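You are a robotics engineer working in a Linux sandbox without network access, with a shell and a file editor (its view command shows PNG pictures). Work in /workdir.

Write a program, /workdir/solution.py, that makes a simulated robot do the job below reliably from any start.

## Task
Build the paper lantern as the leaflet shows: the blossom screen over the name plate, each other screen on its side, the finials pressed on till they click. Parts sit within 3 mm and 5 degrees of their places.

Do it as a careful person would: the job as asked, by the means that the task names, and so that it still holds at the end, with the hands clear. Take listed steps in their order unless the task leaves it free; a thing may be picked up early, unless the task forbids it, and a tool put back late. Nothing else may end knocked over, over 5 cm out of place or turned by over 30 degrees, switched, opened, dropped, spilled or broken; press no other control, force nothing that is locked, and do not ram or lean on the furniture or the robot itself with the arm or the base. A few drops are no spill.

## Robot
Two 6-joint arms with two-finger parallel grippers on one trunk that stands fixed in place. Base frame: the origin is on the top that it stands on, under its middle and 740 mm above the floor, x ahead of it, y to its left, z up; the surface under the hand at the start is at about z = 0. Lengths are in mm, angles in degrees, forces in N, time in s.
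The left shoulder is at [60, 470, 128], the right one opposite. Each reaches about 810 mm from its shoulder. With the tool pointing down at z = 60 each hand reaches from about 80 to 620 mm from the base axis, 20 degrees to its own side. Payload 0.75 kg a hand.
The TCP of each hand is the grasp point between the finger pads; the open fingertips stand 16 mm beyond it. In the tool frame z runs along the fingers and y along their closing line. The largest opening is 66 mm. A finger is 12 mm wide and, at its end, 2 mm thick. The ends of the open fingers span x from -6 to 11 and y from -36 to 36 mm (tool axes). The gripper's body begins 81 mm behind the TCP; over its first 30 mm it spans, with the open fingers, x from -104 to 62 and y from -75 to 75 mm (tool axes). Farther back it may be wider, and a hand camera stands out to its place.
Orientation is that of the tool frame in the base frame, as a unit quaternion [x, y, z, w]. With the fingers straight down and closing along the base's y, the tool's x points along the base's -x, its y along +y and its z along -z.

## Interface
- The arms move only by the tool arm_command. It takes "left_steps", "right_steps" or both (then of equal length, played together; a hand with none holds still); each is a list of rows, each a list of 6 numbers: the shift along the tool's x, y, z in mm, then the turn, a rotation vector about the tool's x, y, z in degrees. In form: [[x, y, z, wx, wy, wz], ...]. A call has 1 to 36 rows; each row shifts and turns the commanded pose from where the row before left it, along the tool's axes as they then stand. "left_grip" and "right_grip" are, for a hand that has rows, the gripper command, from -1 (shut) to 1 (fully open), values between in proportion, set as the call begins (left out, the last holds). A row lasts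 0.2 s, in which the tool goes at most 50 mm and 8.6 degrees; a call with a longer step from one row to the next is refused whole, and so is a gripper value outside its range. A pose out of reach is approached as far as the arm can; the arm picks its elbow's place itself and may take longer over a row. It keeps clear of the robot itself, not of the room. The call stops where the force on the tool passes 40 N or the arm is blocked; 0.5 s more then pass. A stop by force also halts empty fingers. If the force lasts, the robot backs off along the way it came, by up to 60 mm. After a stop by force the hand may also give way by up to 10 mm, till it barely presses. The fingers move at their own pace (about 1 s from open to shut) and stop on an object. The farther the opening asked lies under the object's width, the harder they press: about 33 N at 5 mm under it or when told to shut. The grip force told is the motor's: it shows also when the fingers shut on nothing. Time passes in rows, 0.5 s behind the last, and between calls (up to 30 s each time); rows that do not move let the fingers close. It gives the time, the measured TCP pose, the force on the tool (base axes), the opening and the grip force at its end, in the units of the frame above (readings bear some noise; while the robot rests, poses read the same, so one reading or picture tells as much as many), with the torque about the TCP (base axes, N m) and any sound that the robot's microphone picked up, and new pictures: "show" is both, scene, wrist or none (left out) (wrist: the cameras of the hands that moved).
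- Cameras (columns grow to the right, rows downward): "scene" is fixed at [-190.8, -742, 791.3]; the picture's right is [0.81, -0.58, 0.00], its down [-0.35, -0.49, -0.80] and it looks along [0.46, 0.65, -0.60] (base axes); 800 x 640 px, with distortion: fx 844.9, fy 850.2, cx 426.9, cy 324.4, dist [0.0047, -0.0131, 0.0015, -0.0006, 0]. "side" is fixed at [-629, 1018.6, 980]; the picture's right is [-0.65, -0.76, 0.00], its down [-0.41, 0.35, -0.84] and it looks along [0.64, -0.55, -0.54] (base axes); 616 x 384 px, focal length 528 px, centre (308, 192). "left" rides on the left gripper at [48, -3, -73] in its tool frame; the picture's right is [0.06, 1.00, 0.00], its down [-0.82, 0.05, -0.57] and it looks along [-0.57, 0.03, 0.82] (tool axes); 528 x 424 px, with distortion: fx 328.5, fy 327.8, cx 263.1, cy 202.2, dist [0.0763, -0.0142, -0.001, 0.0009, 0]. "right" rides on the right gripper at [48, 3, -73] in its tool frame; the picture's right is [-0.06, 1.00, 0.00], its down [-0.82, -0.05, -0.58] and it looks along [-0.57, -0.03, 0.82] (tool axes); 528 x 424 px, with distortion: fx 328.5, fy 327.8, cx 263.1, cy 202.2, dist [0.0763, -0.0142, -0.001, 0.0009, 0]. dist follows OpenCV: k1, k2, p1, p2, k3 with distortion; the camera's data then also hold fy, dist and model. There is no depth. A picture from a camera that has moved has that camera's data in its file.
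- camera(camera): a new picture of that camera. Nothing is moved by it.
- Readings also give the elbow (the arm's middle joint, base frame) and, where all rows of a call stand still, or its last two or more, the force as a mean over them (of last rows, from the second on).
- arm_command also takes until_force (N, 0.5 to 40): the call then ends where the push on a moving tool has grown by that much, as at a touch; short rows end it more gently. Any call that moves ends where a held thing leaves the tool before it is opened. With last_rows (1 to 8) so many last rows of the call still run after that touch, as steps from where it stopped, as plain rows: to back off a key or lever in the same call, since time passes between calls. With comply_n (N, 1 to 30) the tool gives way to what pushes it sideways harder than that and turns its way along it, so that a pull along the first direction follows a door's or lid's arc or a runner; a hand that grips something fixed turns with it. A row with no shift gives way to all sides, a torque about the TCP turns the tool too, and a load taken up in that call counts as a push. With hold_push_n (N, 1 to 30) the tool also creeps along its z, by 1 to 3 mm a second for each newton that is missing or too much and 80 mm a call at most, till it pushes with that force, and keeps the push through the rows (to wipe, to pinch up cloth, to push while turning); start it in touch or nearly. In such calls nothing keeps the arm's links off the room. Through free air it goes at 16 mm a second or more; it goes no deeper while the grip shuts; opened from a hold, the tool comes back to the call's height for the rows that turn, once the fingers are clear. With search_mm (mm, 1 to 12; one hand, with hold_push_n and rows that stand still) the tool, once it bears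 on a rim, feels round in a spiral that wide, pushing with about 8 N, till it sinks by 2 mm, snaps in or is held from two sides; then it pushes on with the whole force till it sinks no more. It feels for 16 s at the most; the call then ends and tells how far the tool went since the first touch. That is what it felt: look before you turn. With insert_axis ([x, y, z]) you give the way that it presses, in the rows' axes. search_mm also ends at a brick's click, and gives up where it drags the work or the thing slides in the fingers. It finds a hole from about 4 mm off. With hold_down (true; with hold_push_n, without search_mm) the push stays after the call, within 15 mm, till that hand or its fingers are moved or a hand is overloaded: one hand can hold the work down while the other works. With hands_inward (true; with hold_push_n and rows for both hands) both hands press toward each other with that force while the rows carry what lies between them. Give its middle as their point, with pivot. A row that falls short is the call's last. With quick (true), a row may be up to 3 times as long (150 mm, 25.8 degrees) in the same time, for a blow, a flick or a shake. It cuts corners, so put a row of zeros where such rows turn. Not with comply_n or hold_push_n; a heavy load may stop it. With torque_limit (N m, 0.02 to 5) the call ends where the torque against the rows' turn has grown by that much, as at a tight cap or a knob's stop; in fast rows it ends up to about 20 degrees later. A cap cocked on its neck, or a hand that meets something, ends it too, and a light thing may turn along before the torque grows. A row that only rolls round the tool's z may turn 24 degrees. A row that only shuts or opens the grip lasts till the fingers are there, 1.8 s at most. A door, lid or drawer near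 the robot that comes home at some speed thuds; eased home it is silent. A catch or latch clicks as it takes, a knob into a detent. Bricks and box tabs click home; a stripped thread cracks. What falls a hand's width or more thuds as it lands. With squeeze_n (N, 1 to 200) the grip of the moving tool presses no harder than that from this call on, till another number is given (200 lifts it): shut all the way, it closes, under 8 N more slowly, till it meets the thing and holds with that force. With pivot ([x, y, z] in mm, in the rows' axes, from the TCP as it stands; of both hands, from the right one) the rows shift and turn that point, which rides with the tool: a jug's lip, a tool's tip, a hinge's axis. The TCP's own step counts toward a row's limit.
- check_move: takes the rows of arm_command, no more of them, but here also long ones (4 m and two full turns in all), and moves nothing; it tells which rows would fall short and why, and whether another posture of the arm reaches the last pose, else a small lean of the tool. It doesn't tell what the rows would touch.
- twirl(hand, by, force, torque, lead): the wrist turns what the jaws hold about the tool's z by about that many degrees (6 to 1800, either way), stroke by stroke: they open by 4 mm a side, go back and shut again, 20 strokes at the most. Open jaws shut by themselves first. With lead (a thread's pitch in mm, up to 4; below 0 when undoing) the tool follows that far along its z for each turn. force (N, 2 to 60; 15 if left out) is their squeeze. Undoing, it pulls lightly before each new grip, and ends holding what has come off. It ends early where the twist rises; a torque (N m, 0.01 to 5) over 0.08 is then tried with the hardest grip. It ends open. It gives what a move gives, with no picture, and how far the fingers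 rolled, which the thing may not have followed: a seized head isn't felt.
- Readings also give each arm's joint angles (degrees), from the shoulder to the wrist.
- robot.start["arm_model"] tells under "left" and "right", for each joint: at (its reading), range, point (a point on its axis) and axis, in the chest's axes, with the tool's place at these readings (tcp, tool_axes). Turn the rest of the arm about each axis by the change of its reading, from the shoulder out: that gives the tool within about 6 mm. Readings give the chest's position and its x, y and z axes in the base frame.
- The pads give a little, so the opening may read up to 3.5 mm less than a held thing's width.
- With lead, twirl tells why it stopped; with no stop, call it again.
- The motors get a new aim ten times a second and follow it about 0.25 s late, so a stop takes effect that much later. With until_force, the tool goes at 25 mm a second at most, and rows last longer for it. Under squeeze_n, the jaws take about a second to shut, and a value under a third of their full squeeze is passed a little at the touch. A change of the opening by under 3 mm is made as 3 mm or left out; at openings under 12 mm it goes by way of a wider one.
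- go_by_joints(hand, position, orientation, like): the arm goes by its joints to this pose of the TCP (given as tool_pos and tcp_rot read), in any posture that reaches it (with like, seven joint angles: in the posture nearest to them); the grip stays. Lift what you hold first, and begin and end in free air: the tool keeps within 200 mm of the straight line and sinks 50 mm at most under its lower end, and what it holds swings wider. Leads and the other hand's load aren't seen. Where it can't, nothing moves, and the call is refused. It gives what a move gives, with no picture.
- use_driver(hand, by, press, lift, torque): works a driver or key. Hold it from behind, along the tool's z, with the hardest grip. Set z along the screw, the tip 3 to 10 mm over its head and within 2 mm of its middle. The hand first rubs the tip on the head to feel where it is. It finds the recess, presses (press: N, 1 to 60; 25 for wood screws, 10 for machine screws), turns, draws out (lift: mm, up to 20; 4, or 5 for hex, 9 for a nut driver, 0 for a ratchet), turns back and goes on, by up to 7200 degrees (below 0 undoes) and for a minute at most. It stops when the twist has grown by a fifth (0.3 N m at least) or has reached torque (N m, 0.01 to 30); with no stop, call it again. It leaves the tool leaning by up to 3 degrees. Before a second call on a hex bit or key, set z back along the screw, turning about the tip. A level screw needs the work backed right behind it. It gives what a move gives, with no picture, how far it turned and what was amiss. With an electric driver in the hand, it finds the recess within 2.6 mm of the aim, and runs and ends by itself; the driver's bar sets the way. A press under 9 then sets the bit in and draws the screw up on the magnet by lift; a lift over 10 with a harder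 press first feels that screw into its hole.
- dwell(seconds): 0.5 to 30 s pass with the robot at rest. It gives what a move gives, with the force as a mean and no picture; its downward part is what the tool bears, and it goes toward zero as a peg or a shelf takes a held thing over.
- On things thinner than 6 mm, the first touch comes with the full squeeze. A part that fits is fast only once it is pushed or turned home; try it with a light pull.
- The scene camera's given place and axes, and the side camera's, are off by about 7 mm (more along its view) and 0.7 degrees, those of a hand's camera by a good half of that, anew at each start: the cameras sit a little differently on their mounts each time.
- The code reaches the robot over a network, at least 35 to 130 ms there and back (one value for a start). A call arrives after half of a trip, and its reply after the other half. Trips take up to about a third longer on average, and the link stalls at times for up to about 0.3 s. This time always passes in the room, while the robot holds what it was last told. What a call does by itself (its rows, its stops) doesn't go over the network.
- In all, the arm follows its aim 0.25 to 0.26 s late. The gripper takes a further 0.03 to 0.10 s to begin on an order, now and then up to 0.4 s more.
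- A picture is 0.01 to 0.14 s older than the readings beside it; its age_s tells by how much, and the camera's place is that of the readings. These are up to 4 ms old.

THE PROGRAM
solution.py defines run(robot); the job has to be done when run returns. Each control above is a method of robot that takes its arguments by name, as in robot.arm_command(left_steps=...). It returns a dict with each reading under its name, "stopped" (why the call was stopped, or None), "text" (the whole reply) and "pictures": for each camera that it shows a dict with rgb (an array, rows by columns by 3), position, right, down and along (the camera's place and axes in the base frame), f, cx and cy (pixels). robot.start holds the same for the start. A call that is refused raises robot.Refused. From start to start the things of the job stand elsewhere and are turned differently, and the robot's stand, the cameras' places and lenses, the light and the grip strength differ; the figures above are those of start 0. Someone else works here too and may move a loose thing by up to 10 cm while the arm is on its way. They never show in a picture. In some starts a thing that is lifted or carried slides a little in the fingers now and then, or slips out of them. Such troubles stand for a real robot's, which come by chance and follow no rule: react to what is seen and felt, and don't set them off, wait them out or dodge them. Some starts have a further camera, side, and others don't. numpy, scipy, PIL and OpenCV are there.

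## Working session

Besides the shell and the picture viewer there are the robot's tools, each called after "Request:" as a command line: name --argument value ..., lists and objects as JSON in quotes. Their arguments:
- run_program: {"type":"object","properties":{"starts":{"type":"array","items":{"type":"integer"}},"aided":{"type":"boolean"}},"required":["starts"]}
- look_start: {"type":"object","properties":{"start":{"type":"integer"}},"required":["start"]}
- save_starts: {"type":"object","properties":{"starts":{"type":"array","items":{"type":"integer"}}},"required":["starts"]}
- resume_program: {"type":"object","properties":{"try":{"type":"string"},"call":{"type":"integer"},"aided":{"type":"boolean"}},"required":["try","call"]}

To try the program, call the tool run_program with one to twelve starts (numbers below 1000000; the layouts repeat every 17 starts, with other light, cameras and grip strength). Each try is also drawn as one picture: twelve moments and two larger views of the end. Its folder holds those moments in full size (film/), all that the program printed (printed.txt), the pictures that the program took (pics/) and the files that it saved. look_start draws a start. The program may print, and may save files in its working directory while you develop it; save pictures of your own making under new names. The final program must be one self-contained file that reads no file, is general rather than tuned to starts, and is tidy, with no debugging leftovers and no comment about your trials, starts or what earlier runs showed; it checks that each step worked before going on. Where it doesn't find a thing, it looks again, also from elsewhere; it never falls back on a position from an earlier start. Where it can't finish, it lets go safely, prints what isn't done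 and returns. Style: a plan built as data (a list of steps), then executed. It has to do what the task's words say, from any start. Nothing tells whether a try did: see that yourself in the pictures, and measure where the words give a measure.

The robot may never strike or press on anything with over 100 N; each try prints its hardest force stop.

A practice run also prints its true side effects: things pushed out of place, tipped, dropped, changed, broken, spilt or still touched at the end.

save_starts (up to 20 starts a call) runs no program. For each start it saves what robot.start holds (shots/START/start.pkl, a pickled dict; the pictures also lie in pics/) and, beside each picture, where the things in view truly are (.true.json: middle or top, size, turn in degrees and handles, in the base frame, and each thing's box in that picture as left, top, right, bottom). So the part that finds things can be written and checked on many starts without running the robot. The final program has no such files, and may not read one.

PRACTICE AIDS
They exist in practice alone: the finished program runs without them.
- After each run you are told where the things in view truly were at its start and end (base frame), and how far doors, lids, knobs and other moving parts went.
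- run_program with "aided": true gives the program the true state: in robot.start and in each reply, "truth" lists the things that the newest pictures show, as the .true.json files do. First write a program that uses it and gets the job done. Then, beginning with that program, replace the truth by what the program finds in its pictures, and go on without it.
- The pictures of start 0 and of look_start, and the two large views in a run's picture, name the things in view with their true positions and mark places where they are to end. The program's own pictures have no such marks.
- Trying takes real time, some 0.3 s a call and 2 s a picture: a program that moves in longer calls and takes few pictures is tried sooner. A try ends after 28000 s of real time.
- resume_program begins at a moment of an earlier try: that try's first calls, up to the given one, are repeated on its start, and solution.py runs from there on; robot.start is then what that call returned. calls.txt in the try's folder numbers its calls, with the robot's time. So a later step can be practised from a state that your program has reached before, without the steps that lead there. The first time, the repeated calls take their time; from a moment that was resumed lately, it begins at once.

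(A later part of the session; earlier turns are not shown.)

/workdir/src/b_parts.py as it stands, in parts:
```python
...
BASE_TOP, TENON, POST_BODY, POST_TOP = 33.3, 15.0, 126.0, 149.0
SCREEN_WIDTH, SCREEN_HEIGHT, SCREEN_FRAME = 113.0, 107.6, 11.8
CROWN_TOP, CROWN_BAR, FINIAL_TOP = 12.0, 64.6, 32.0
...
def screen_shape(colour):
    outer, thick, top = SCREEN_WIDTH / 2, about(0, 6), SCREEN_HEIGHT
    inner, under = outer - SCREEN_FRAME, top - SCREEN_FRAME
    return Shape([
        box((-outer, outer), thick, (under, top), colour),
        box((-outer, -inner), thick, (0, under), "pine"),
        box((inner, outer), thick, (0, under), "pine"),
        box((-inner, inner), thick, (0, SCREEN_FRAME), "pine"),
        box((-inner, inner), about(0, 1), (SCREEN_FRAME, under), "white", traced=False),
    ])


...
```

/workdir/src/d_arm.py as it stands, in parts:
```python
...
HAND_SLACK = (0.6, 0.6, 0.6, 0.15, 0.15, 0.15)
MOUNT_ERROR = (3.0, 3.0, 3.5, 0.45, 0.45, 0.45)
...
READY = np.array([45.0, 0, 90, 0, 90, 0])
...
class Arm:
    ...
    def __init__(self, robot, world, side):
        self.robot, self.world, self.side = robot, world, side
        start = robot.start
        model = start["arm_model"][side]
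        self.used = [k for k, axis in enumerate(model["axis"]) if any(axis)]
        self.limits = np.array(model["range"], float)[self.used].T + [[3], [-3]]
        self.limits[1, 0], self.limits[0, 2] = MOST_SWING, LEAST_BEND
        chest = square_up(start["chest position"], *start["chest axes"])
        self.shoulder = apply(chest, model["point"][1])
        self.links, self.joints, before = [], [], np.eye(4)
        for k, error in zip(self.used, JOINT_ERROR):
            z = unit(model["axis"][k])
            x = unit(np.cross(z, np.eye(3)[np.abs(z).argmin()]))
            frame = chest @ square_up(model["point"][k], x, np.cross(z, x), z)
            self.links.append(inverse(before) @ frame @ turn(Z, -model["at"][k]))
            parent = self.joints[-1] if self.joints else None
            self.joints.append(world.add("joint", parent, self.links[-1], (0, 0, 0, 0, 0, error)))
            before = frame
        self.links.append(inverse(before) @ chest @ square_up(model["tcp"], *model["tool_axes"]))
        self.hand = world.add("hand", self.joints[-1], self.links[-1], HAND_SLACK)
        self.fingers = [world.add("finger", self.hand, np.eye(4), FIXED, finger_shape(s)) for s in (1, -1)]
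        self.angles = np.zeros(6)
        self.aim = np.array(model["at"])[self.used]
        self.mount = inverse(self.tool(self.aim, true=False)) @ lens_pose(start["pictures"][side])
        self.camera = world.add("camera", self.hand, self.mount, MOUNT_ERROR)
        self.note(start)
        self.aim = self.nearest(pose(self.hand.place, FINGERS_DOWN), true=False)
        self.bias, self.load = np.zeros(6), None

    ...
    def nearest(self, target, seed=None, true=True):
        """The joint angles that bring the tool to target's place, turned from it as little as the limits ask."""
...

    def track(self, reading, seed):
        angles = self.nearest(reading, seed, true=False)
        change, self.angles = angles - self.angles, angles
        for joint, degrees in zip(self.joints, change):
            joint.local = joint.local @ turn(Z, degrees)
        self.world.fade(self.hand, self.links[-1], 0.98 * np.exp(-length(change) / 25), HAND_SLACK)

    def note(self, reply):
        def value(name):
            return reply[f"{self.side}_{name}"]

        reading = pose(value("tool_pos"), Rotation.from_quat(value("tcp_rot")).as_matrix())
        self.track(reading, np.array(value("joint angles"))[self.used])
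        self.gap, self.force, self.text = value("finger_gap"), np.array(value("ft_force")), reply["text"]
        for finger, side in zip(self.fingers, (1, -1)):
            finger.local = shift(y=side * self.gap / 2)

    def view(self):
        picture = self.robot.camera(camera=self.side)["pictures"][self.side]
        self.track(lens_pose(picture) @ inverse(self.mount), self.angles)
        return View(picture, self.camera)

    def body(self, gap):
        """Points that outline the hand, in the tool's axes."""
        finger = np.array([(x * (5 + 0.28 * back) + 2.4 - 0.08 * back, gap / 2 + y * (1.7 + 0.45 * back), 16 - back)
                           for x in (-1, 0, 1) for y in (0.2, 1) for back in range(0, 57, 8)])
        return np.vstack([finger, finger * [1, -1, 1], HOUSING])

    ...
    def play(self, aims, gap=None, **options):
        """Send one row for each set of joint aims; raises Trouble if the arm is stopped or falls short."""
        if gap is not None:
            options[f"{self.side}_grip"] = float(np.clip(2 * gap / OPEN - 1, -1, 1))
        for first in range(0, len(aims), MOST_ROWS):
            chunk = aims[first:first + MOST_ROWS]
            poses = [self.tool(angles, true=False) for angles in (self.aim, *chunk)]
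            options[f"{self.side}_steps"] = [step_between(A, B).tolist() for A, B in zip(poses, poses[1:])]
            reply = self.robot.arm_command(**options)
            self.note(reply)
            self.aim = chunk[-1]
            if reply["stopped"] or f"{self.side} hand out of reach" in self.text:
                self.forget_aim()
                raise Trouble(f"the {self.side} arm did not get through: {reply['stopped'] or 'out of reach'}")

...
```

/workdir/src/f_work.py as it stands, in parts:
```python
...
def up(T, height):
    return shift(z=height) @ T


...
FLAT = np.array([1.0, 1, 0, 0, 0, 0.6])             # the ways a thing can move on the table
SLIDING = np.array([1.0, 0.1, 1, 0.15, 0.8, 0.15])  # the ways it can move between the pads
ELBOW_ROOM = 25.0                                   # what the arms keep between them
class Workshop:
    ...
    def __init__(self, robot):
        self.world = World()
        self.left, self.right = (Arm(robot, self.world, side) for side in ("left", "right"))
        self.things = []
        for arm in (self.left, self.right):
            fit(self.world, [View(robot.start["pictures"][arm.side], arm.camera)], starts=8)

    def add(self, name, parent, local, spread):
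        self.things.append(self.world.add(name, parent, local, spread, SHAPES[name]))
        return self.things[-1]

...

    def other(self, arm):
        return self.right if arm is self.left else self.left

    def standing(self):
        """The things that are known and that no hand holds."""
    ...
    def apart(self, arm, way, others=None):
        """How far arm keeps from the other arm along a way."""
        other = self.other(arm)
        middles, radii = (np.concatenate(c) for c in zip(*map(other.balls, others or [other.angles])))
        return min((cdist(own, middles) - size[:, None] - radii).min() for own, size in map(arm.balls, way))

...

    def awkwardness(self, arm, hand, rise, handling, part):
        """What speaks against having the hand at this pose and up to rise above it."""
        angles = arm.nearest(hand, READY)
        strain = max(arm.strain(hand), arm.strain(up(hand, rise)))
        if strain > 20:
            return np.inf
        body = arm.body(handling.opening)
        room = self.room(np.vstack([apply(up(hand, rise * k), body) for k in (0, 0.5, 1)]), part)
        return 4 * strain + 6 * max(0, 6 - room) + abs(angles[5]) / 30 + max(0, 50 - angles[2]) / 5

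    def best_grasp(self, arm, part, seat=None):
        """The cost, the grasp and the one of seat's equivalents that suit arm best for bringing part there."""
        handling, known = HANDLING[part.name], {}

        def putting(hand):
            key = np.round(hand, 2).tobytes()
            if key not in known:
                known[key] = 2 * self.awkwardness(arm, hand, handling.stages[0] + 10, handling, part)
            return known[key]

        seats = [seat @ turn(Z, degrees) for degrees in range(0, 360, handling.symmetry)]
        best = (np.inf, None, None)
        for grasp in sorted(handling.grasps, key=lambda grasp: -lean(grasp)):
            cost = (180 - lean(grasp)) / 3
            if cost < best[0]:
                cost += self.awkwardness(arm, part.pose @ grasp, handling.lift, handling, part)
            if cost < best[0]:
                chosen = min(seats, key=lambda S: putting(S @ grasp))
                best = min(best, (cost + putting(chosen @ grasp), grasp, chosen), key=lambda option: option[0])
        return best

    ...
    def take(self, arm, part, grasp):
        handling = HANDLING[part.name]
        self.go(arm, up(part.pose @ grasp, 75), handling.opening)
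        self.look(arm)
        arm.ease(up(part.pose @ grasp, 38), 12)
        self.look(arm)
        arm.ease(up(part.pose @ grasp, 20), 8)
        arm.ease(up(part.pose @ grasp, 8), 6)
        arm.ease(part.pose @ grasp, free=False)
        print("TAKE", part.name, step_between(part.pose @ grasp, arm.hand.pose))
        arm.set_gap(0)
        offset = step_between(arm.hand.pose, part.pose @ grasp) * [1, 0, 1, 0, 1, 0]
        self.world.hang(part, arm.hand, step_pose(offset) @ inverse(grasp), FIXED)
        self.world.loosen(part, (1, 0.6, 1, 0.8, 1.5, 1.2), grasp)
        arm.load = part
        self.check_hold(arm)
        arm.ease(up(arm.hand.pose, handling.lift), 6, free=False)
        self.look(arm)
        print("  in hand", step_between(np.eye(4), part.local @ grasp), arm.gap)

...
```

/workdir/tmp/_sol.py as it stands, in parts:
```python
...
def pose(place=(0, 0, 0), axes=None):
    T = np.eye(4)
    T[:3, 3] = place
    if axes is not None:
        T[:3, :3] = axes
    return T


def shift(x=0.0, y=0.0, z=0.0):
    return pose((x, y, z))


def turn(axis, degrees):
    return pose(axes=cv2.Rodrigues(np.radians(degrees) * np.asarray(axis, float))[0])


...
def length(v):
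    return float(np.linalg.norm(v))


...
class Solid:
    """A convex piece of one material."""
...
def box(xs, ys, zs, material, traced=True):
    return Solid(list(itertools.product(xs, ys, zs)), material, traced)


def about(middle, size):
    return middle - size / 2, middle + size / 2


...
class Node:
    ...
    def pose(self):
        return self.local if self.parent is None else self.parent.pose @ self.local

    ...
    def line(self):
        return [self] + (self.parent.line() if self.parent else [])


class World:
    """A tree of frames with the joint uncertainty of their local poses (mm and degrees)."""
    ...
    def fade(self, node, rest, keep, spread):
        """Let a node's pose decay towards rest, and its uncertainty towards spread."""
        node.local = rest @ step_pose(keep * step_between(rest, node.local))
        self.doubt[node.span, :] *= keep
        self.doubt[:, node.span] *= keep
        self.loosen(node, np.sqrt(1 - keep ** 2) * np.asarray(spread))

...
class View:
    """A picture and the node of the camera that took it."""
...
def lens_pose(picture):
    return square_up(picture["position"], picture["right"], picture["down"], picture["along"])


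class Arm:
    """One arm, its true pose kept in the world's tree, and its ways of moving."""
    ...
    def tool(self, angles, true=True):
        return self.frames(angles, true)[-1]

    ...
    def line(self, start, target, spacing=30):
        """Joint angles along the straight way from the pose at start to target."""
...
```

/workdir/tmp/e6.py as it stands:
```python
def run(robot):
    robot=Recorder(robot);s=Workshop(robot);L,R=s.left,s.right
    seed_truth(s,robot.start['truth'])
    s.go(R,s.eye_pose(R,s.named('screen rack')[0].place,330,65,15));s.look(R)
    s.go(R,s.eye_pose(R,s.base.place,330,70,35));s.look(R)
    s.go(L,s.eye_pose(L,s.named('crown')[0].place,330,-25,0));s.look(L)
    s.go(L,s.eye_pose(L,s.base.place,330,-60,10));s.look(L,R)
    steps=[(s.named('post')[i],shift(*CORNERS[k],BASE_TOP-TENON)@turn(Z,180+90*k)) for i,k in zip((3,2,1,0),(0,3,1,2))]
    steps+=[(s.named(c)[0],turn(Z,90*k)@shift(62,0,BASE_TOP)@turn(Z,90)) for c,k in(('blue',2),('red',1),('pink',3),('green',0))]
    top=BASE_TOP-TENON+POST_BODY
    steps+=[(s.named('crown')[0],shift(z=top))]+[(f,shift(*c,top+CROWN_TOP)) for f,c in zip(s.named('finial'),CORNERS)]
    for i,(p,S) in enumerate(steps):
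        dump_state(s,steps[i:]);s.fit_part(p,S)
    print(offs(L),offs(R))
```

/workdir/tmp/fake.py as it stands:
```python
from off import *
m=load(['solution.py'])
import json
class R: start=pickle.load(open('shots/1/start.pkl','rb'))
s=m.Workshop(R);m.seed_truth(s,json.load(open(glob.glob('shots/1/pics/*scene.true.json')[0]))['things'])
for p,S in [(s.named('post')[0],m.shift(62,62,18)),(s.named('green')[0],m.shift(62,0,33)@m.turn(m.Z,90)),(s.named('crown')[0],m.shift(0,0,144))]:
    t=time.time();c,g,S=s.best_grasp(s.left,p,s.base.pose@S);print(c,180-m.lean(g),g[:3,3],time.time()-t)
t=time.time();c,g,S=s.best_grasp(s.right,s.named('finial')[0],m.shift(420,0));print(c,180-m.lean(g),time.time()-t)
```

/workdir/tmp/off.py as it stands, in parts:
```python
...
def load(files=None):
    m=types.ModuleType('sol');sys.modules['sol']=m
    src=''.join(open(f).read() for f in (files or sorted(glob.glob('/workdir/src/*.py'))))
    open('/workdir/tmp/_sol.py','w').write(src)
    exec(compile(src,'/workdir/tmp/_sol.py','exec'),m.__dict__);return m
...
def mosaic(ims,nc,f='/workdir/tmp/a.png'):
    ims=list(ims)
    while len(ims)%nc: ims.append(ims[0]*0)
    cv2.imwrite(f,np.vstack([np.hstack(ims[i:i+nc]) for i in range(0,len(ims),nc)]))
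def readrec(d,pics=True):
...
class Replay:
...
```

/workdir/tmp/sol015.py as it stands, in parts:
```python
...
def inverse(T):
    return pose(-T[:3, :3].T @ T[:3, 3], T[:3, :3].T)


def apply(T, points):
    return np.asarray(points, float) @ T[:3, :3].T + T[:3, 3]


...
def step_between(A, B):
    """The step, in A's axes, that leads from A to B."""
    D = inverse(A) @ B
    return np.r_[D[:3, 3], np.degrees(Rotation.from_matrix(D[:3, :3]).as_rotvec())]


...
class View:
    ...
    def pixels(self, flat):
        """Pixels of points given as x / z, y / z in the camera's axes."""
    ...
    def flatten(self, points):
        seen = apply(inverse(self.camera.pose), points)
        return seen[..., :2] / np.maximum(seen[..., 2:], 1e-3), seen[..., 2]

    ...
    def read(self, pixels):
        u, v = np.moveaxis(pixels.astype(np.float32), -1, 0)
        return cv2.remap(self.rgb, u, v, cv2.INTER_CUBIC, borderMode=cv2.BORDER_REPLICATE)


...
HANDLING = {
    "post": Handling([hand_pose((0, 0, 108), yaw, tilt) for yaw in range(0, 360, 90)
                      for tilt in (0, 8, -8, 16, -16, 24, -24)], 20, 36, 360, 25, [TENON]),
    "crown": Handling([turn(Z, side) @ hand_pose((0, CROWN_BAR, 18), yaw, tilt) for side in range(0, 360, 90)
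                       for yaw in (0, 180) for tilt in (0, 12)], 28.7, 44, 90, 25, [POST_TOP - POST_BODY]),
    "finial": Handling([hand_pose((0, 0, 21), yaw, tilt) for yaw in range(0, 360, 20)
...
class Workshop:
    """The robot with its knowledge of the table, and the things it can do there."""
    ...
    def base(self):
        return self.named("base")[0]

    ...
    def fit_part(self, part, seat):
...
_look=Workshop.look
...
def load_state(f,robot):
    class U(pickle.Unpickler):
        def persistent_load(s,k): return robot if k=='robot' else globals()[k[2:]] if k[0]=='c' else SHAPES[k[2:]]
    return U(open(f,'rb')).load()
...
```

View /workdir/tmp/a.png

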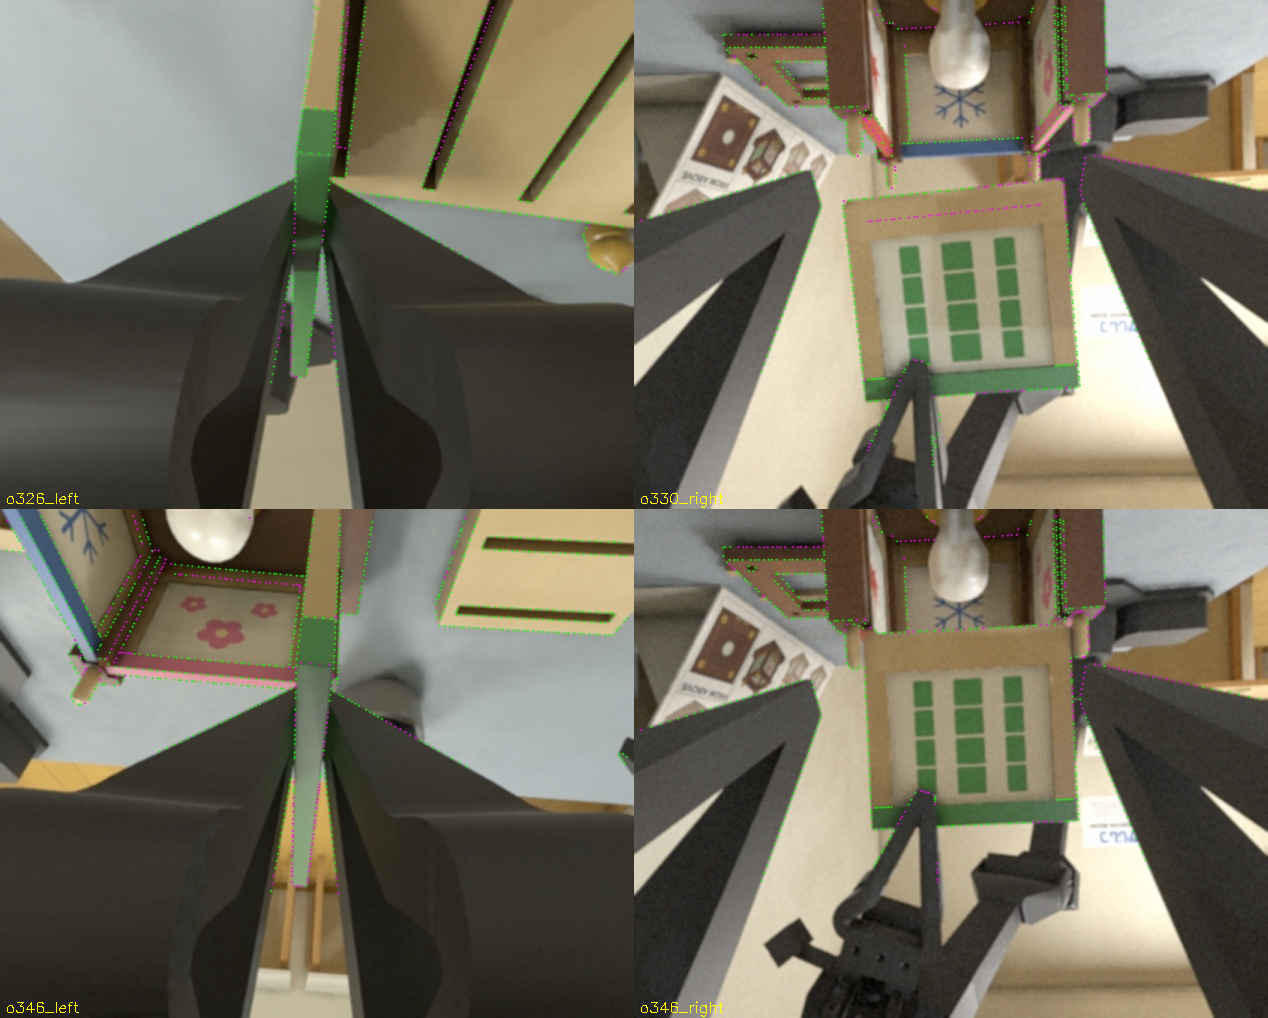

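```bash
cd /workdir && cat > tmp/t4.py <<'E'
from off import *
R=readrec(glob.glob('runs/015*')[0],False)
for i in range(283,362):
    n,k,r=R[i]
    if n=='camera' and k['camera']=='left' :
        T=r['truth']+R[i+1][2].get('truth',[])
        d={}
        for t in T:
            if any(w in t['name'] for w in('pink','green','post','base')): d[t['name'][:5]+str(round(t['centre'][0]/124))+str(round(t['centre'][1]/124))]=t
        print(i,' '.join(f"{n}{np.array(t['centre'])}" for n,t in sorted(d.items()) if not(n.startswith('green') and i<320) and not (n.startswith('pink') and i>320) and (i<320 or n[-2:] not in('12','22')) and (i>320 or n[-2:] not in('20','21','22'))))
print(T[0])
E
python3 tmp/t4.py
```

```text
283 groov11[171.  66.  93.] groov12[172. 189.  93.] pink 11[172. 128. 224.]
286 groov11[171.  66.  93.] groov12[172. 189.  93.] pink 11[170. 129. 208.]
289 groov11[171.  66.  93.] groov12[172. 189.  93.] pink 11[171. 128. 202.]
292 groov11[171.  66.  93.] groov12[172. 189.  93.] pink 11[172. 128. 201.]
295 groov11[171.  66.  93.] groov12[172. 189.  93.] pink 11[171. 127. 201.]
298 groov11[171.  66.  93.] groov12[172. 189.  93.] pink 11[173. 128. 201.]
301 groov11[171.  66.  93.] groov12[171. 190.  93.] pink 11[170. 129. 188.]
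304 groov11[171.  66.  93.] groov12[171. 193.  93.] pink 11[170. 131. 146.]
307 groov11[171.  66.  93.] groov12[171. 193.  93.] pink 11[171. 130. 106.]
310 groov11[171.  66.  93.] groov12[171. 192.  93.] pink 11[171. 130.  90.]
314 groov11[171.  66.  93.] groov12[172. 190.  93.] pink 11[171. 128.  88.]
318 groov11[171.  66.  93.] groov12[172. 190.  93.] pink 11[171. 128.  88.]
320 green1-1[150. -95.  59.] groov11[171.  66.  93.] pink 11[171. 128.  88.]
326 green1-1[147. -94.  84.] green20[241.  56. 242.] groov11[171.  66.  93.] groov21[295.  65.  93.] lante21[234. 127.  54.]
329 green20[241.  56. 244.] groov11[171.  66.  93.] groov21[295.  65.  93.] lante21[234. 127.  54.]
333 green21[236.  64. 228.] groov11[171.  66.  93.] groov21[295.  65.  93.] lante21[234. 127.  54.]
336 green21[234.  66. 224.] groov11[171.  66.  93.] groov21[295.  65.  93.] lante21[234. 127.  54.]
339 green21[234.  67. 206.] groov11[171.  66.  93.] groov21[295.  65.  93.] lante21[234. 127.  54.]
342 green21[235.  67. 202.] groov11[171.  66.  93.] groov21[295.  65.  93.] lante21[234. 127.  54.]
345 green21[233.  67. 202.] groov11[171.  66.  93.] groov21[295.  65.  93.] lante21[234. 127.  54.]
348 green21[232.  68. 198.] groov11[171.  66.  93.] groov21[295.  65.  93.] lante21[234. 127.  54.]
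351 green21[232.  69. 199.] groov11[171.  66.  93.] groov21[295.  65.  93.] lante21[234. 127.  54.]
354 green21[232.  70. 198.] groov11[171.  66.  93.] groov21[295.  65.  93.] lante21[234. 127.  54.]
357 green21[233.  69. 198.] groov11[171.  64.  93.] groov21[296.  63.  93.] lante21[234. 127.  54.]
360 green21[232.  69. 198.] groov11[171.  64.  93.] groov21[295.  63.  93.] lante21[234. 127.  54.]
{'name': 'lantern base', 'centre': [234.0, 127.0, 54.0], 'size': [176.0, 176.0, 108.0], 'yaw': -90.0, 'tilt': 0, 'foot_top_z': [0.0, 108.0]}
```

```bash
cd /workdir && cat > tmp/t5.py <<'E'
from off import *
import os
m=load(['tmp/sol015.py'])
class Rc:
    def __init__(s,r): s.r=r;s.start=r.start
    count=property(lambda s:s.r.i)
    def __getattr__(s,n): return getattr(s.r,n)
m.Recorder=Rc
r=Replay('015');r.i=315;rb=Rc(r)
s,steps=m.load_state('runs/015_start1/state315.pkl',rb)
def look(s,*arms):
    L=s.left;h0=L.hand.pose;l0=L.load.local if L.load else None;b0=s.base.pose
    m._look(s,*arms)
    if l0 is not None: print(r.i,'hand',L.hand.place,'d',L.hand.place-h0[:3,3],m.step_between(h0,L.hand.pose)[3:],'inhand',m.step_between(np.eye(4),L.load.local@m.HANDLING['green'].grasps[6]),'base',s.base.place-b0[:3,3],L.angles[3:])
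m.Workshop.look=look;m.print=lambda *a:None
try: s.fit_part(*steps[0])
except Exception as e: print(e)
E
python3 tmp/t5.py
```

```text
326 hand [154.31 -63.97 133.34] d [-1.03  0.73 -0.88] [ 0.   -0.   -0.05] inhand [-1.86 -0.39  0.9  -3.22  0.43  0.84] base [ 0.03 -0.02 -0.  ] [ 15.33  64.16 -15.28]
330 hand [267.81  62.62 295.75] d [0.55 0.7  1.02] [-0.31  0.32 -0.04] inhand [-1.12 -0.38 -0.81 -2.79  1.08  0.41] base [0.44 0.7  0.  ] [  17.66  122.75 -107.38]
334 hand [265.3   66.85 279.73] d [ 0.34  1.55 -0.91] [0.05 0.07 0.01] inhand [-1.15 -0.36 -0.74 -2.69  1.07  0.38] base [ 0.04 -0.11  0.  ] [  17.31  122.61 -109.31]
337 hand [263.37  67.91 274.55] d [-0.04  1.77 -0.27] [0.05 0.14 0.05] inhand [-1.16 -0.35 -0.76 -2.58  1.1   0.36] base [ 0.02  0.03 -0.  ] [  17.18  122.47 -109.62]
340 hand [264.08  68.41 257.07] d [ 0.49  1.38 -0.17] [-0.02  0.18 -0.08] inhand [-1.21 -0.33 -0.65 -2.5   1.1   0.33] base [ 0.    0.05 -0.  ] [  16.19  118.65 -111.39]
343 hand [264.59  67.84 252.9 ] d [ 0.38  1.52 -0.25] [ 0.02  0.15 -0.03] inhand [-1.24 -0.32 -0.57 -2.42  1.11  0.31] base [-0.01 -0.07 -0.  ] [  16.02  117.95 -111.69]
346 hand [263.38  68.1  252.99] d [ 0.16  1.86 -0.1 ] [-0.02  0.24 -0.04] inhand [-1.2  -0.29 -0.69 -2.3   1.07  0.32] base [-0.03  0.08  0.  ] [  16.33  118.11 -111.79]
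349 hand [262.37  67.98 248.61] d [ 0.37  1.91 -0.21] [0.01 0.03 0.06] inhand [-1.27 -0.27 -0.71 -2.01  1.28  0.22] base [-0.37 -0.02  0.  ] [  16.43  117.09 -111.98]
352 hand [261.93  68.67 249.15] d [ 0.21  1.57 -0.28] [0.03 0.16 0.04] inhand [-1.2  -0.22 -0.85 -1.71  1.31  0.19] base [ 0.33 -0.05 -0.  ] [  16.42  117.28 -111.98]
355 hand [262.1   70.4  248.53] d [ 0.31  1.73 -0.53] [-0.06  0.11  0.04] inhand [-1.13 -0.17 -1.1  -1.35  0.68  0.11] base [-0.01 -0.06 -0.  ] [  16.39  113.84 -113.22]
358 hand [262.01  71.84 231.96] d [ 0.19  0.9  -0.25] [-0.08  0.22 -0.02] inhand [-0.83 -0.16 -1.02 -1.1  -0.53  0.05] base [-0.25 -0.13 -0.  ] [  15.72  104.55 -115.88]
361 hand [262.49  69.47 193.91] d [-0.18  1.26 -0.87] [-0.02  0.29  0.09] inhand [-1.81 -0.12 -1.35 -0.99 -1.16 -0.01] base [ 0.31 -0.55 -0.  ] [  14.63   96.12 -118.12]
the left arm did not get through: stopped in row 23 (left hand): the force on the tool passed its limit at 40 N (the readings are from after the stop); the commanded pose is now the measured one
```

```bash
cd /workdir && cat > tmp/t6.py <<'E'
from off import *
m=load()
R=readrec(glob.glob('runs/015*')[0],False)
from scipy.spatial.transform import Rotation as Ro
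def rd(r,s): return m.pose(r[s+'_tool_pos'],Ro.from_quat(r[s+'_tcp_rot']).as_matrix())
st=R[0][2]
print('start',m.step_between(rd(st,'left'),m.lens_pose(st['pictures']['left'])))
print(R[2][2].keys())
for i,(n,k,r) in enumerate(R):
    if n=='arm_command': last=r
    if n=='camera' and k['camera']=='left' and (i%7==0 or i>325):
        print(i,m.step_between(rd(last,'left'),m.lens_pose(r['pictures']['left'])), last['left_joint angles'][4:])
E
python3 tmp/t6.py
```

```text
start [ 47.81  -1.86 -72.35 -28.1  -26.62  83.68]
dict_keys(['stopped', 'text', 'taken', 'truth', 'pictures'])
70 [ 48.45  -2.92 -72.52 -28.07 -26.42  83.72] [0.2, 78.6, -10.3]
91 [ 47.18  -3.07 -72.34 -28.02 -26.55  83.66] [0.3, 73.2, 129.4]
105 [ 48.66  -3.34 -72.07 -28.15 -26.3   83.7 ] [-0.1, 74.9, -34.8]
154 [ 48.47  -2.92 -72.37 -28.21 -26.45  83.72] [-0.3, 69.6, -16.5]
189 [ 48.04  -2.08 -72.31 -28.09 -26.66  83.7 ] [-9.4, 86.4, 71.8]
217 [ 48.63  -2.6  -72.42 -28.19 -26.45  83.76] [6.4, 97.4, -33.9]
224 [ 48.58  -2.87 -72.73 -28.11 -26.41  83.83] [7.2, 91.0, -34.9]
245 [ 48.26  -2.71 -72.62 -28.15 -26.46  83.79] [7.0, 84.4, -35.5]
273 [ 48.87  -2.62 -72.22 -28.17 -26.52  83.79] [4.8, 95.1, -16.5]
280 [ 48.74  -2.6  -72.59 -28.15 -26.44  83.69] [4.8, 88.9, -17.1]
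301 [ 48.45  -2.7  -72.54 -28.08 -26.51  83.74] [4.8, 81.9, -17.7]
326 [ 48.9   -2.98 -72.49 -28.12 -26.48  83.68] [15.4, 64.3, -15.4]
329 [ 48.29  -3.72 -72.29 -28.07 -26.48  83.86] [18.0, 123.7, -106.9]
333 [ 48.26  -3.42 -71.58 -27.99 -26.56  83.75] [17.6, 123.4, -108.9]
336 [ 47.9   -3.51 -72.24 -27.95 -26.48  83.78] [17.5, 123.1, -109.2]
339 [ 48.2   -3.59 -72.36 -28.01 -26.43  83.67] [16.4, 119.2, -111.1]
342 [ 48.15  -3.43 -72.46 -28.01 -26.45  83.72] [16.3, 118.4, -111.4]
345 [ 47.84  -3.88 -72.37 -27.98 -26.36  83.74] [16.6, 118.6, -111.5]
348 [ 48.37  -3.6  -72.32 -28.03 -26.51  83.78] [16.7, 117.6, -111.7]
351 [ 48.08  -3.43 -72.16 -27.96 -26.51  83.8 ] [16.7, 117.8, -111.7]
354 [ 48.33  -3.45 -72.17 -28.04 -26.49  83.82] [16.6, 114.3, -113.0]
357 [ 47.83  -3.77 -72.51 -28.02 -26.39  83.81] [15.9, 105.0, -115.6]
360 [ 47.94  -3.48 -72.16 -27.96 -26.41  83.8 ] [14.8, 96.5, -118.0]
```

```bash
cd /workdir && cat > tmp/t6.py <<'E'
from off import *
m=load()
from scipy.spatial.transform import Rotation as Ro
def rd(r,s): return m.pose(r[s+'_tool_pos'],Ro.from_quat(r[s+'_tcp_rot']).as_matrix())
for run in('015','008'):
  R=readrec(glob.glob('runs/'+run+'*')[0],False)
  class Rb: start=R[0][2]
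  for side in('left','right'):
    arm=m.Arm.__new__(m.Arm);R0=R[0][2];arm.__init__(Rb,m.World(),side)
    A=[];b=[];b2=[];b3=[];I=[]
    for i,(n,k,r) in enumerate(R):
        if n in('arm_command','start'): last=r
        if (n=='camera' and k['camera']==side) or n=='start':
            T=rd(last,side);P=m.lens_pose(r['pictures'][side]);K=arm.tool(np.array(last[side+'_joint angles'])[arm.used],False)
            A.append(np.c_[T[:3,:3],np.eye(3)]);b.append(P[:3,3]-T[:3,3]);b2.append(P[:3,3]-K[:3,3]);b3.append(T[:3,3]-K[:3,3]);I.append(i)
    A=np.vstack(A)
    for nm,y in(('pic-read',b),('pic-fk',b2),('read-fk',b3)):
        y=np.concatenate(y);x=np.linalg.lstsq(A,y,rcond=1e-3)[0];res=(y-A@x).reshape(-1,3)
        print(run,side,nm,x,res.std(0),res[0],np.abs(res).max(0))
E
python3 tmp/t6.py
```

```text
015 left pic-read [ 47.76  -2.86 -73.01   0.07   0.77  -0.71] [0.19 0.17 0.21] [-0.13  0.24  0.05] [0.62 0.48 0.78]
015 left pic-fk [ 47.74  -2.89 -73.49  -0.11   0.96  -1.08] [0.24 0.21 0.33] [-0.05  0.08 -0.2 ] [0.64 0.5  0.98]
015 left read-fk [-0.02 -0.02 -0.48 -0.17  0.19 -0.37] [0.24 0.21 0.28] [ 0.09 -0.16 -0.25] [0.62 0.64 0.85]
015 right pic-read [ 47.65   2.82 -73.2   -0.06   0.41  -0.19] [0.15 0.11 0.17] [0.09 0.22 0.26] [0.38 0.33 0.39]
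015 right pic-fk [ 47.69   2.77 -73.39  -0.05   0.86  -0.22] [0.27 0.19 0.35] [ 0.03 -0.18  0.18] [0.63 0.45 0.94]
015 right read-fk [ 0.04 -0.06 -0.19  0.02  0.45 -0.03] [0.26 0.19 0.35] [-0.07 -0.41 -0.08] [0.69 0.44 0.86]
008 left pic-read [ 47.72  -2.88 -73.14   0.13   0.8   -0.84] [0.18 0.14 0.19] [-0.23  0.22  0.06] [0.53 0.4  0.66]
008 left pic-fk [ 47.73  -2.87 -73.12  -0.1    1.03  -0.76] [0.24 0.2  0.32] [-0.05 -0.02 -0.15] [0.67 0.78 0.78]
008 left read-fk [ 0.01  0.01  0.02 -0.23  0.23  0.08] [0.22 0.19 0.31] [ 0.17 -0.24 -0.21] [0.55 0.59 0.81]
008 right pic-read [ 47.91   3.11 -73.33   0.3    0.56  -0.16] [0.19 0.13 0.15] [-0.   -0.21  0.09] [0.44 0.4  0.34]
008 right pic-fk [ 48.08   2.86 -73.49   0.15   1.24  -0.06] [0.23 0.19 0.31] [ 0.22 -0.66 -0.1 ] [0.56 0.66 0.83]
008 right read-fk [ 0.17 -0.25 -0.16 -0.15  0.68  0.1 ] [0.22 0.16 0.28] [ 0.23 -0.44 -0.19] [0.75 0.44 0.65]
```

```bash
cd /workdir && cat > tmp/t7.py <<'E'
import pickle,numpy as np
import matplotlib;matplotlib.use('Agg');import matplotlib.pyplot as P
R=[r for r in pickle.load(open('/workdir/tmp/ease015.pkl','rb')) if r['n']<352]
f,ax=P.subplots(2,3,figsize=(13,7))
for j,a in enumerate(ax.flat):
    for fr,mk in((1,'o'),(0,'x')):
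        Q=[r for r in R if r['free']==fr]
        mv=np.array([r['a1'][j]-r['a0'][j] for r in Q]);lag=np.array([(r['aim1']-r['a1']-r['w'])[j] for r in Q])
        a.scatter(np.arcsinh(mv*3),lag,c=[r['n'] for r in Q],marker=mk,s=14,cmap='jet',vmin=0,vmax=352)
    a.grid();a.set_title(str(j))
P.tight_layout();P.savefig('/workdir/tmp/a.png',dpi=85)
E
python3 tmp/t7.py 2>&1 | tail -3
```

```text
    import matplotlib;matplotlib.use('Agg');import matplotlib.pyplot as P
    ^^^^^^^^^^^^^^^^^
ModuleNotFoundError: No module named 'matplotlib'
```

```bash
cd /workdir && cat > tmp/pl.py <<'E'
import numpy as np,cv2
def scatter(x,y,c=None,W=420,H=300,title='',mk=None,xr=None,yr=None):
    im=np.full((H,W,3),255,'u1');x=np.asarray(x,float);y=np.asarray(y,float)
    xr=xr or(x.min()-1e-3,x.max()+1e-3);yr=yr or(y.min()-.05,y.max()+.05)
    f=lambda a,b:(int(35+(a-xr[0])/(xr[1]-xr[0])*(W-45)),int(H-20-(b-yr[0])/(yr[1]-yr[0])*(H-35)))
    for r,ax in((xr,0),(yr,1)):
        st=10**np.floor(np.log10((r[1]-r[0])/3));st*=[1,2,5][int(np.searchsorted([8,16],(r[1]-r[0])/st))]
        for t in np.arange(np.ceil(r[0]/st)*st,r[1],st):
            a,b=(f(t,yr[0]),f(t,yr[1])) if ax==0 else(f(xr[0],t),f(xr[1],t))
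            cv2.line(im,a,b,(220,)*3);cv2.putText(im,f'{t:.3g}' if abs(t)>1e-9 else '0',(a[0]-8,a[1]+14) if ax==0 else(0,a[1]+4),0,.35,(0,0,0))
    c=np.zeros(len(x)) if c is None else np.asarray(c,float)
    col=cv2.applyColorMap(((c-c.min())/(np.ptp(c)+1e-9)*255).astype('u1')[:,None],cv2.COLORMAP_JET)[:,0]
    for i in range(len(x)): cv2.circle(im,f(x[i],y[i]),3,tuple(map(int,col[i])),-1 if mk is None or mk[i] else 1)
    cv2.putText(im,title,(40,12),0,.45,(0,0,0));return im
E
cat > tmp/t7.py <<'E'
from off import *
from pl import scatter
R=[r for r in pickle.load(open('/workdir/tmp/ease015.pkl','rb')) if r['n']<328]
mosaic([scatter([np.arcsinh(3*(r['a1'][j]-r['a0'][j])) for r in R],[(r['aim1']-r['a1']-r['w'])[j] for r in R],[r['n'] for r in R],title=str(j),mk=[r['free'] for r in R]) for j in range(6)],3)
E
python3 tmp/t7.py
```

```text
(no output)
```

View /workdir/tmp/a.png

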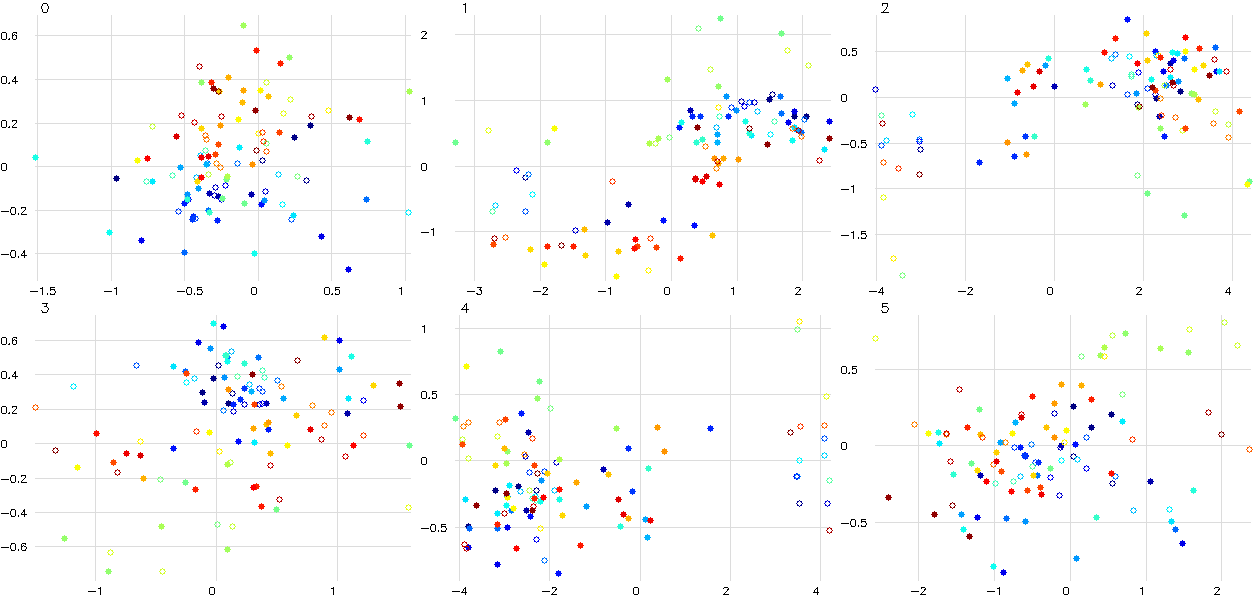

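```bash
cd /workdir && cat > tmp/t8.py <<'E'
from off import *
m=load(['tmp/sol015.py'])
class Rc:
    def __init__(s,r): s.r=r;s.start=r.start
    count=property(lambda s:s.r.i)
    def __getattr__(s,n): return getattr(s.r,n)
r=Replay('015');r.i=315;rb=Rc(r)
s,steps=m.load_state('runs/015_start1/state315.pkl',rb)
def look(s,*arms):
    m._look(s,*arms)
    if r.i in(334,346):
        v=s.views[1];g=s.left.load
        xs,zs=np.meshgrid(np.arange(-62,62,.2),np.arange(113,-6,-.2))
        for y in (3,):
            P=m.apply(g.pose,np.stack([xs,0*xs+y*np.sign(m.apply(m.inverse(g.pose),v.camera.place)[1]),zs],-1))
            im=v.read(v.pixels(v.flatten(P)[0]));im=np.clip(im,0,255).astype('u1')[...,::-1].copy()
            for z in range(0,111,10): cv2.putText(im,'-%d'%z,(0,int((113-z)*5)+3),0,.35,(255,0,0));cv2.line(im,(280,int((113-z)*5)),(340,int((113-z)*5)),(255,0,0))
            ims.append(im)
ims=[]
m.Workshop.look=look;m.print=lambda *a:None
try: s.fit_part(*steps[0])
except Exception as e: print(e)
mosaic(ims,2)
E
python3 tmp/t8.py
```

```text
the left arm did not get through: stopped in row 23 (left hand): the force on the tool passed its limit at 40 N (the readings are from after the stop); the commanded pose is now the measured one
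```

View /workdir/tmp/a.png

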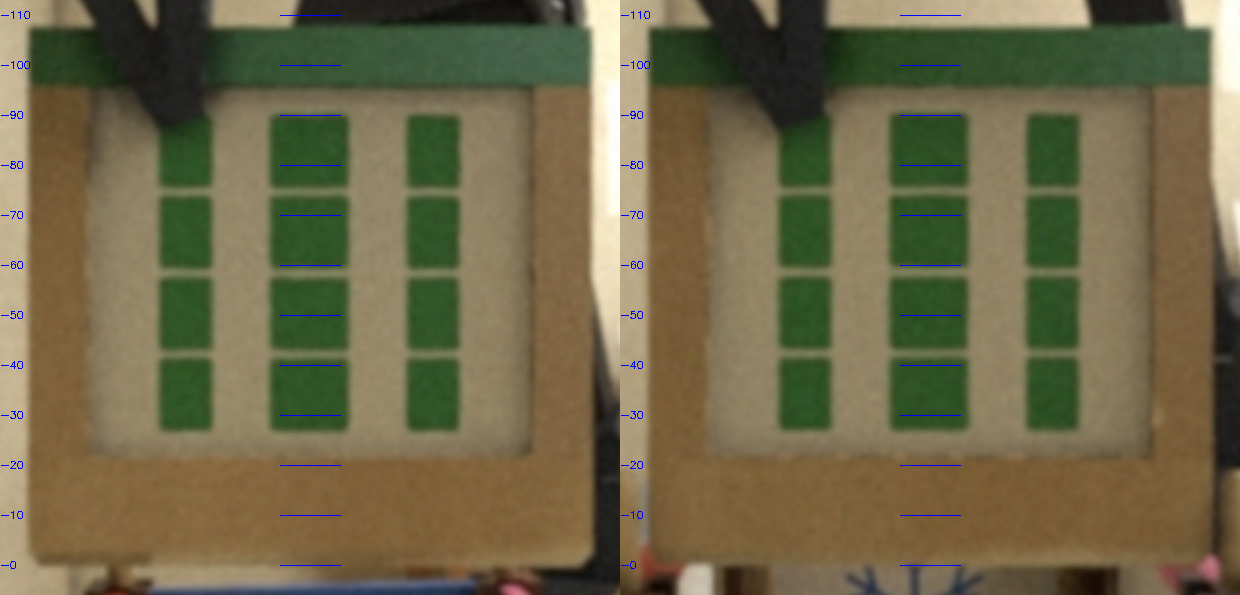

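```bash
cd /workdir && python3 - <<'E'
p='src/b_parts.py';s=open(p).read()
s=s.replace("SCREEN_WIDTH, SCREEN_HEIGHT, SCREEN_FRAME = 113.0, 107.6, 11.8","SCREEN_WIDTH, SCREEN_HEIGHT, SCREEN_FRAME, SCREEN_RAIL = 113.0, 107.8, 12.0, 22.0")
s=s.replace('''        box((-outer, -inner), thick, (0, under), "pine"),
        box((inner, outer), thick, (0, under), "pine"),
        box((-inner, inner), thick, (0, SCREEN_FRAME), "pine"),
        box((-inner, inner), about(0, 1), (SCREEN_FRAME, under), "white", traced=False),
''','''        box((-outer, -inner), thick, (SCREEN_RAIL, under), "pine"),
        box((inner, outer), thick, (SCREEN_RAIL, under), "pine"),
        Solid([*itertools.product((2 - outer, outer - 2), (-1, 1), [0]),
               *itertools.product((-outer, outer), thick, (2, SCREEN_RAIL))], "pine"),
        box((-inner, inner), about(0, 1), (SCREEN_RAIL, under), "white", traced=False),
''')
open(p,'w').write(s)
p='src/d_arm.py';s=open(p).read()
old=s[s.index("    def track(self"):s.index("    def body(self")]
new='''    def note(self, reply):
        def value(name):
            return reply[f"{self.side}_{name}"]

        reading = pose(value("tool_pos"), Rotation.from_quat(value("tcp_rot")).as_matrix())
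        angles = self.nearest(reading, np.array(value("joint angles"))[self.used], true=False)
        change, self.angles = angles - self.angles, angles
        for joint, degrees in zip(self.joints, change):
            joint.local = joint.local @ turn(Z, degrees)
        self.world.fade(self.hand, self.links[-1], 0.99 * np.exp(-length(change) / 25), HAND_SLACK)
        self.gap, self.force, self.text = value("finger_gap"), np.array(value("ft_force")), reply["text"]
        for finger, side in zip(self.fingers, (1, -1)):
            finger.local = shift(y=side * self.gap / 2)

    def view(self):
        return View(self.robot.camera(camera=self.side)["pictures"][self.side], self.camera)

'''
s=s.replace(old,new)
s=s.replace('''            self.note(reply)
''','''            self.note(reply)
            self.partner.note(reply)
''')
s=s.replace("self.bias, self.load = np.zeros(6), None","self.bias, self.load, self.partner = np.zeros(6), None, None")
s=s.replace('''        self.mount = inverse(self.tool(self.aim, true=False)) @ lens_pose(start["pictures"][side])
        self.camera = world.add("camera", self.hand, self.mount, MOUNT_ERROR)
''','''        mount = inverse(self.tool(self.aim, true=False)) @ lens_pose(start["pictures"][side])
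        self.camera = world.add("camera", self.hand, mount, MOUNT_ERROR)
''')
open(p,'w').write(s)
p='src/f_work.py';s=open(p).read()
s=s.replace('''        self.things = []
''','''        self.left.partner, self.right.partner = self.right, self.left
        self.things = []
''')
s=s.replace('''    def other(self, arm):
        return self.right if arm is self.left else self.left

''','').replace("self.other(arm)","arm.partner")
old=s[s.index("    def awkwardness(self"):s.index("    def best_grasp(")]
new='''    def awkwardness(self, arm, hand, rise, handling, part, strictness):
        """What speaks against having the hand at this pose and up to rise above it."""
        strain = max(arm.strain(hand), arm.strain(up(hand, rise)))
        if strain > 14:
            return np.inf
        body = arm.body(handling.opening)
        room = self.room(np.vstack([apply(up(hand, rise * k), body) for k in (0, 0.5, 1)]), part)
        swing, _, bend, _, pitch, roll = arm.nearest(up(hand, rise), READY)
        cramp = 2 * max(0, swing - 73) + max(0, pitch - 105) + max(0, 45 - bend) / 2
        return strictness * (strain + cramp / 10) + 6 * max(0, 6 - room) + abs(roll) / 30

'''
s=s.replace(old,new)
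s=s.replace("2 * self.awkwardness(arm, hand, handling.stages[0] + 10, handling, part)","self.awkwardness(arm, hand, handling.stages[0] + 16, handling, part, 12)")
s=s.replace("handling.lift, handling, part)","handling.lift, handling, part, 2)")
s=s.replace("SLIDING = np.array([1.0, 0.1, 1, 0.15, 0.8, 0.15])","SLIDING = np.array([1.0, 0.1, 1, 0.3, 0.8, 0.2])  ")
s=s.replace("(1, 0.6, 1, 0.8, 1.5, 1.2)","(1, 0.6, 1, 1.5, 1.5, 1.2)")
open(p,'w').write(s)
E
tmp/mk.sh tmp/dev.py tmp/e6.py; python3 tmp/fake.py
```

```text
2.4853055580715235 0.0 [  0.   0. 108.] 0.028287410736083984
31.94321844852262 10.000000000000028 [-18.    0.  105.8] 0.2119145393371582
1.581381712624819 0.0 [-64.6   0.   18. ] 0.0726926326751709
3.799018142804117 10.000000000000085 0.6554248332977295
```

Request:
run_program --starts '[1]' --aided true

```text
start 1: the program crashed; ended at 537 s after 375 calls; force stops 0; side effects: none; picture: runs/016_start1/film.png
truly, at the start (base frame, mm): lantern base middle [234.0, 127.0, 54.0], turned -90.0 degrees; grooved post middle [185.0, 342.0, 81.0], turned -90.0 degrees; grooved post middle [245.0, 342.0, 81.0], turned 0.0 degrees; grooved post middle [185.0, 287.0, 81.0], turned -90.0 degrees; grooved post middle [245.0, 287.0, 81.0], turned 180.0 degrees; pink blossom screen middle [250.0, -95.0, 59.0], turned -90.0 degrees; green bamboo screen middle [150.0, -95.0, 59.0], turned -90.0 degrees; red leaf screen middle [300.0, -95.0, 59.0], turned -90.0 degrees; blue snowflake screen middle [200.0, -95.0, 59.0], turned -90.0 degrees; crown frame middle [379.0, 315.0, 16.0], turned -93.0 degrees; finial middle [152.0, -219.0, 16.0], turned 174.0 degrees; finial middle [187.0, -282.0, 16.0], turned 174.0 degrees; finial middle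 [318.0, -196.0, 16.0], turned -179.0 degrees; finial middle [298.0, -292.0, 16.0], turned -167.0 degrees; lantern leaflet middle [606.0, 540.0, 133.0], turned -89.0 degrees
truly, at the end (base frame, mm): lantern base middle [234.0, 127.0, 54.0], turned -90.0 degrees; grooved post middle [172.0, 190.0, 93.0], turned -90.0 degrees; grooved post middle [296.0, 189.0, 93.0], turned 180.0 degrees; grooved post middle [171.0, 66.0, 93.0], turned 0.0 degrees; grooved post middle [295.0, 65.0, 93.0], turned 90.0 degrees; pink blossom screen middle [171.0, 128.0, 88.0], turned -90.0 degrees; green bamboo screen middle [233.0, 65.0, 88.0], turned 0.0 degrees; red leaf screen middle [295.0, 128.0, 88.0], turned -90.0 degrees; blue snowflake screen middle [234.0, 189.0, 88.0], turned -1.0 degrees; crown frame middle [234.0, 128.0, 150.0], turned 180.0 degrees; finial middle [420.0, 1.0, 16.0], turned 160.0 degrees; finial middle [187.0, -282.0, 16.0], turned 174.0 degrees; finial middle [318.0, -196.0, 16.0], turned -179.0 degrees; finial middle [298.0, -292.0, 16.0], turned -167.0 degrees; lantern leaflet middle [606.0, 540.0, 133.0], turned -89.0 degrees
25/0.80 screen rack:9/1.00 blue:57/0.89 red:16/0.75 pink:76/0.63 green:97/0.63 crown:521/0.88 finial:13/0.92 finial:16/1.00
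  down 16.0 [-0.14  0.22 17.22  0.21  0.1   0.04] [ 1.3 -0.8  0.7]
look 348 lr base:52/0.67 post:14/0.71 post:69/0.14 post:25/0.72 screen rack:7/0.86 blue:53/0.92 red:15/0.73 pink:77/0.62 green:93/0.63 crown:519/0.89 finial:14/0.93 finial:16/1.00
  down 20 [ 0.42 -0.58 17.29 -0.05 -0.13 -0.  ] [-1.7  2.9 -1.9]
look 351 lr base:61/0.61 post:8/0.62 post:11/1.00 post:62/0.16 post:30/0.97 blue:27/0.96 red:7/1.00 pink:61/0.67 green:41/0.61 crown:436/0.88 finial:13/0.85 finial:14/1.00 finial:17/1.00
  down 0 [-0.58 -0.25 -0.58 -0.04  0.21  0.01] [-0.1 -0.7  0.3]
look 355 lr base:35/0.57 post:8/0.62 post:19/0.89 post:70/0.29 post:23/1.00 screen rack:113/0.96 blue:28/1.00 pink:65/0.54 green:66/0.76 crown:448/0.85 finial:10/1.00 finial:20/0.95 finial:20/0.85 finial:15/1.00
SEATED crown [-0.4  -0.11 -0.73 -0.03 -0.06  0.21]
relay 3.870938090046663
look 358 r base:111/0.76 post:18/0.17 post:31/1.00 screen rack:286/0.92 green:35/0.66 finial:60/0.88 finial:15/1.00
look 360 r base:83/0.80 post:6/0.67 screen rack:283/0.94 green:26/0.85 finial:72/0.85
TAKE finial [ 0.01  0.12 -0.17 -0.11  0.19  0.05]
look 366 r base:24/0.67 screen rack:174/0.97 finial:69/0.55
  in hand [-0.8   0.03 -0.4   0.13  0.39 -0.01] 20.5
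look 368 r finial:69/0.52
PUT [ 0.24 -0.22 -0.59  0.36 -0.   -0.04] [-3.6 -4.6  1.6]
look 375 r finial:51/0.82
grasp finial 3.5 0.0 [ 0.  0. 21.]
Traceback (most recent call last):
  File "solution.py", line 1122, in run
    dump_state(s,steps[i:]);s.fit_part(p,S)
                            ~~~~~~~~~~^^^^^
  File "solution.py", line 1045, in fit_part
    self.take(arm, part, grasp)
    ~~~~~~~~~^^^^^^^^^^^^^^^^^^
  File "solution.py", line 954, in take
    self.go(arm, up(part.pose @ grasp, 75), handling.opening)
    ~~~~~~~^^^^^^^^^^^^^^^^^^^^^^^^^^^^^^^^^^^^^^^^^^^^^^^^^^
  File "solution.py", line 858, in go
    way = arm.route(target, self.safe_height())
  File "solution.py", line 743, in route
    end = self.within_reach(target, READY)
  File "solution.py", line 637, in within_reach
    raise Trouble(f"the {self.side} arm cannot reach {np.round(target[:3, 3])}")
<run_path>.Trouble: the left arm cannot reach [421.   2.  94.]
```

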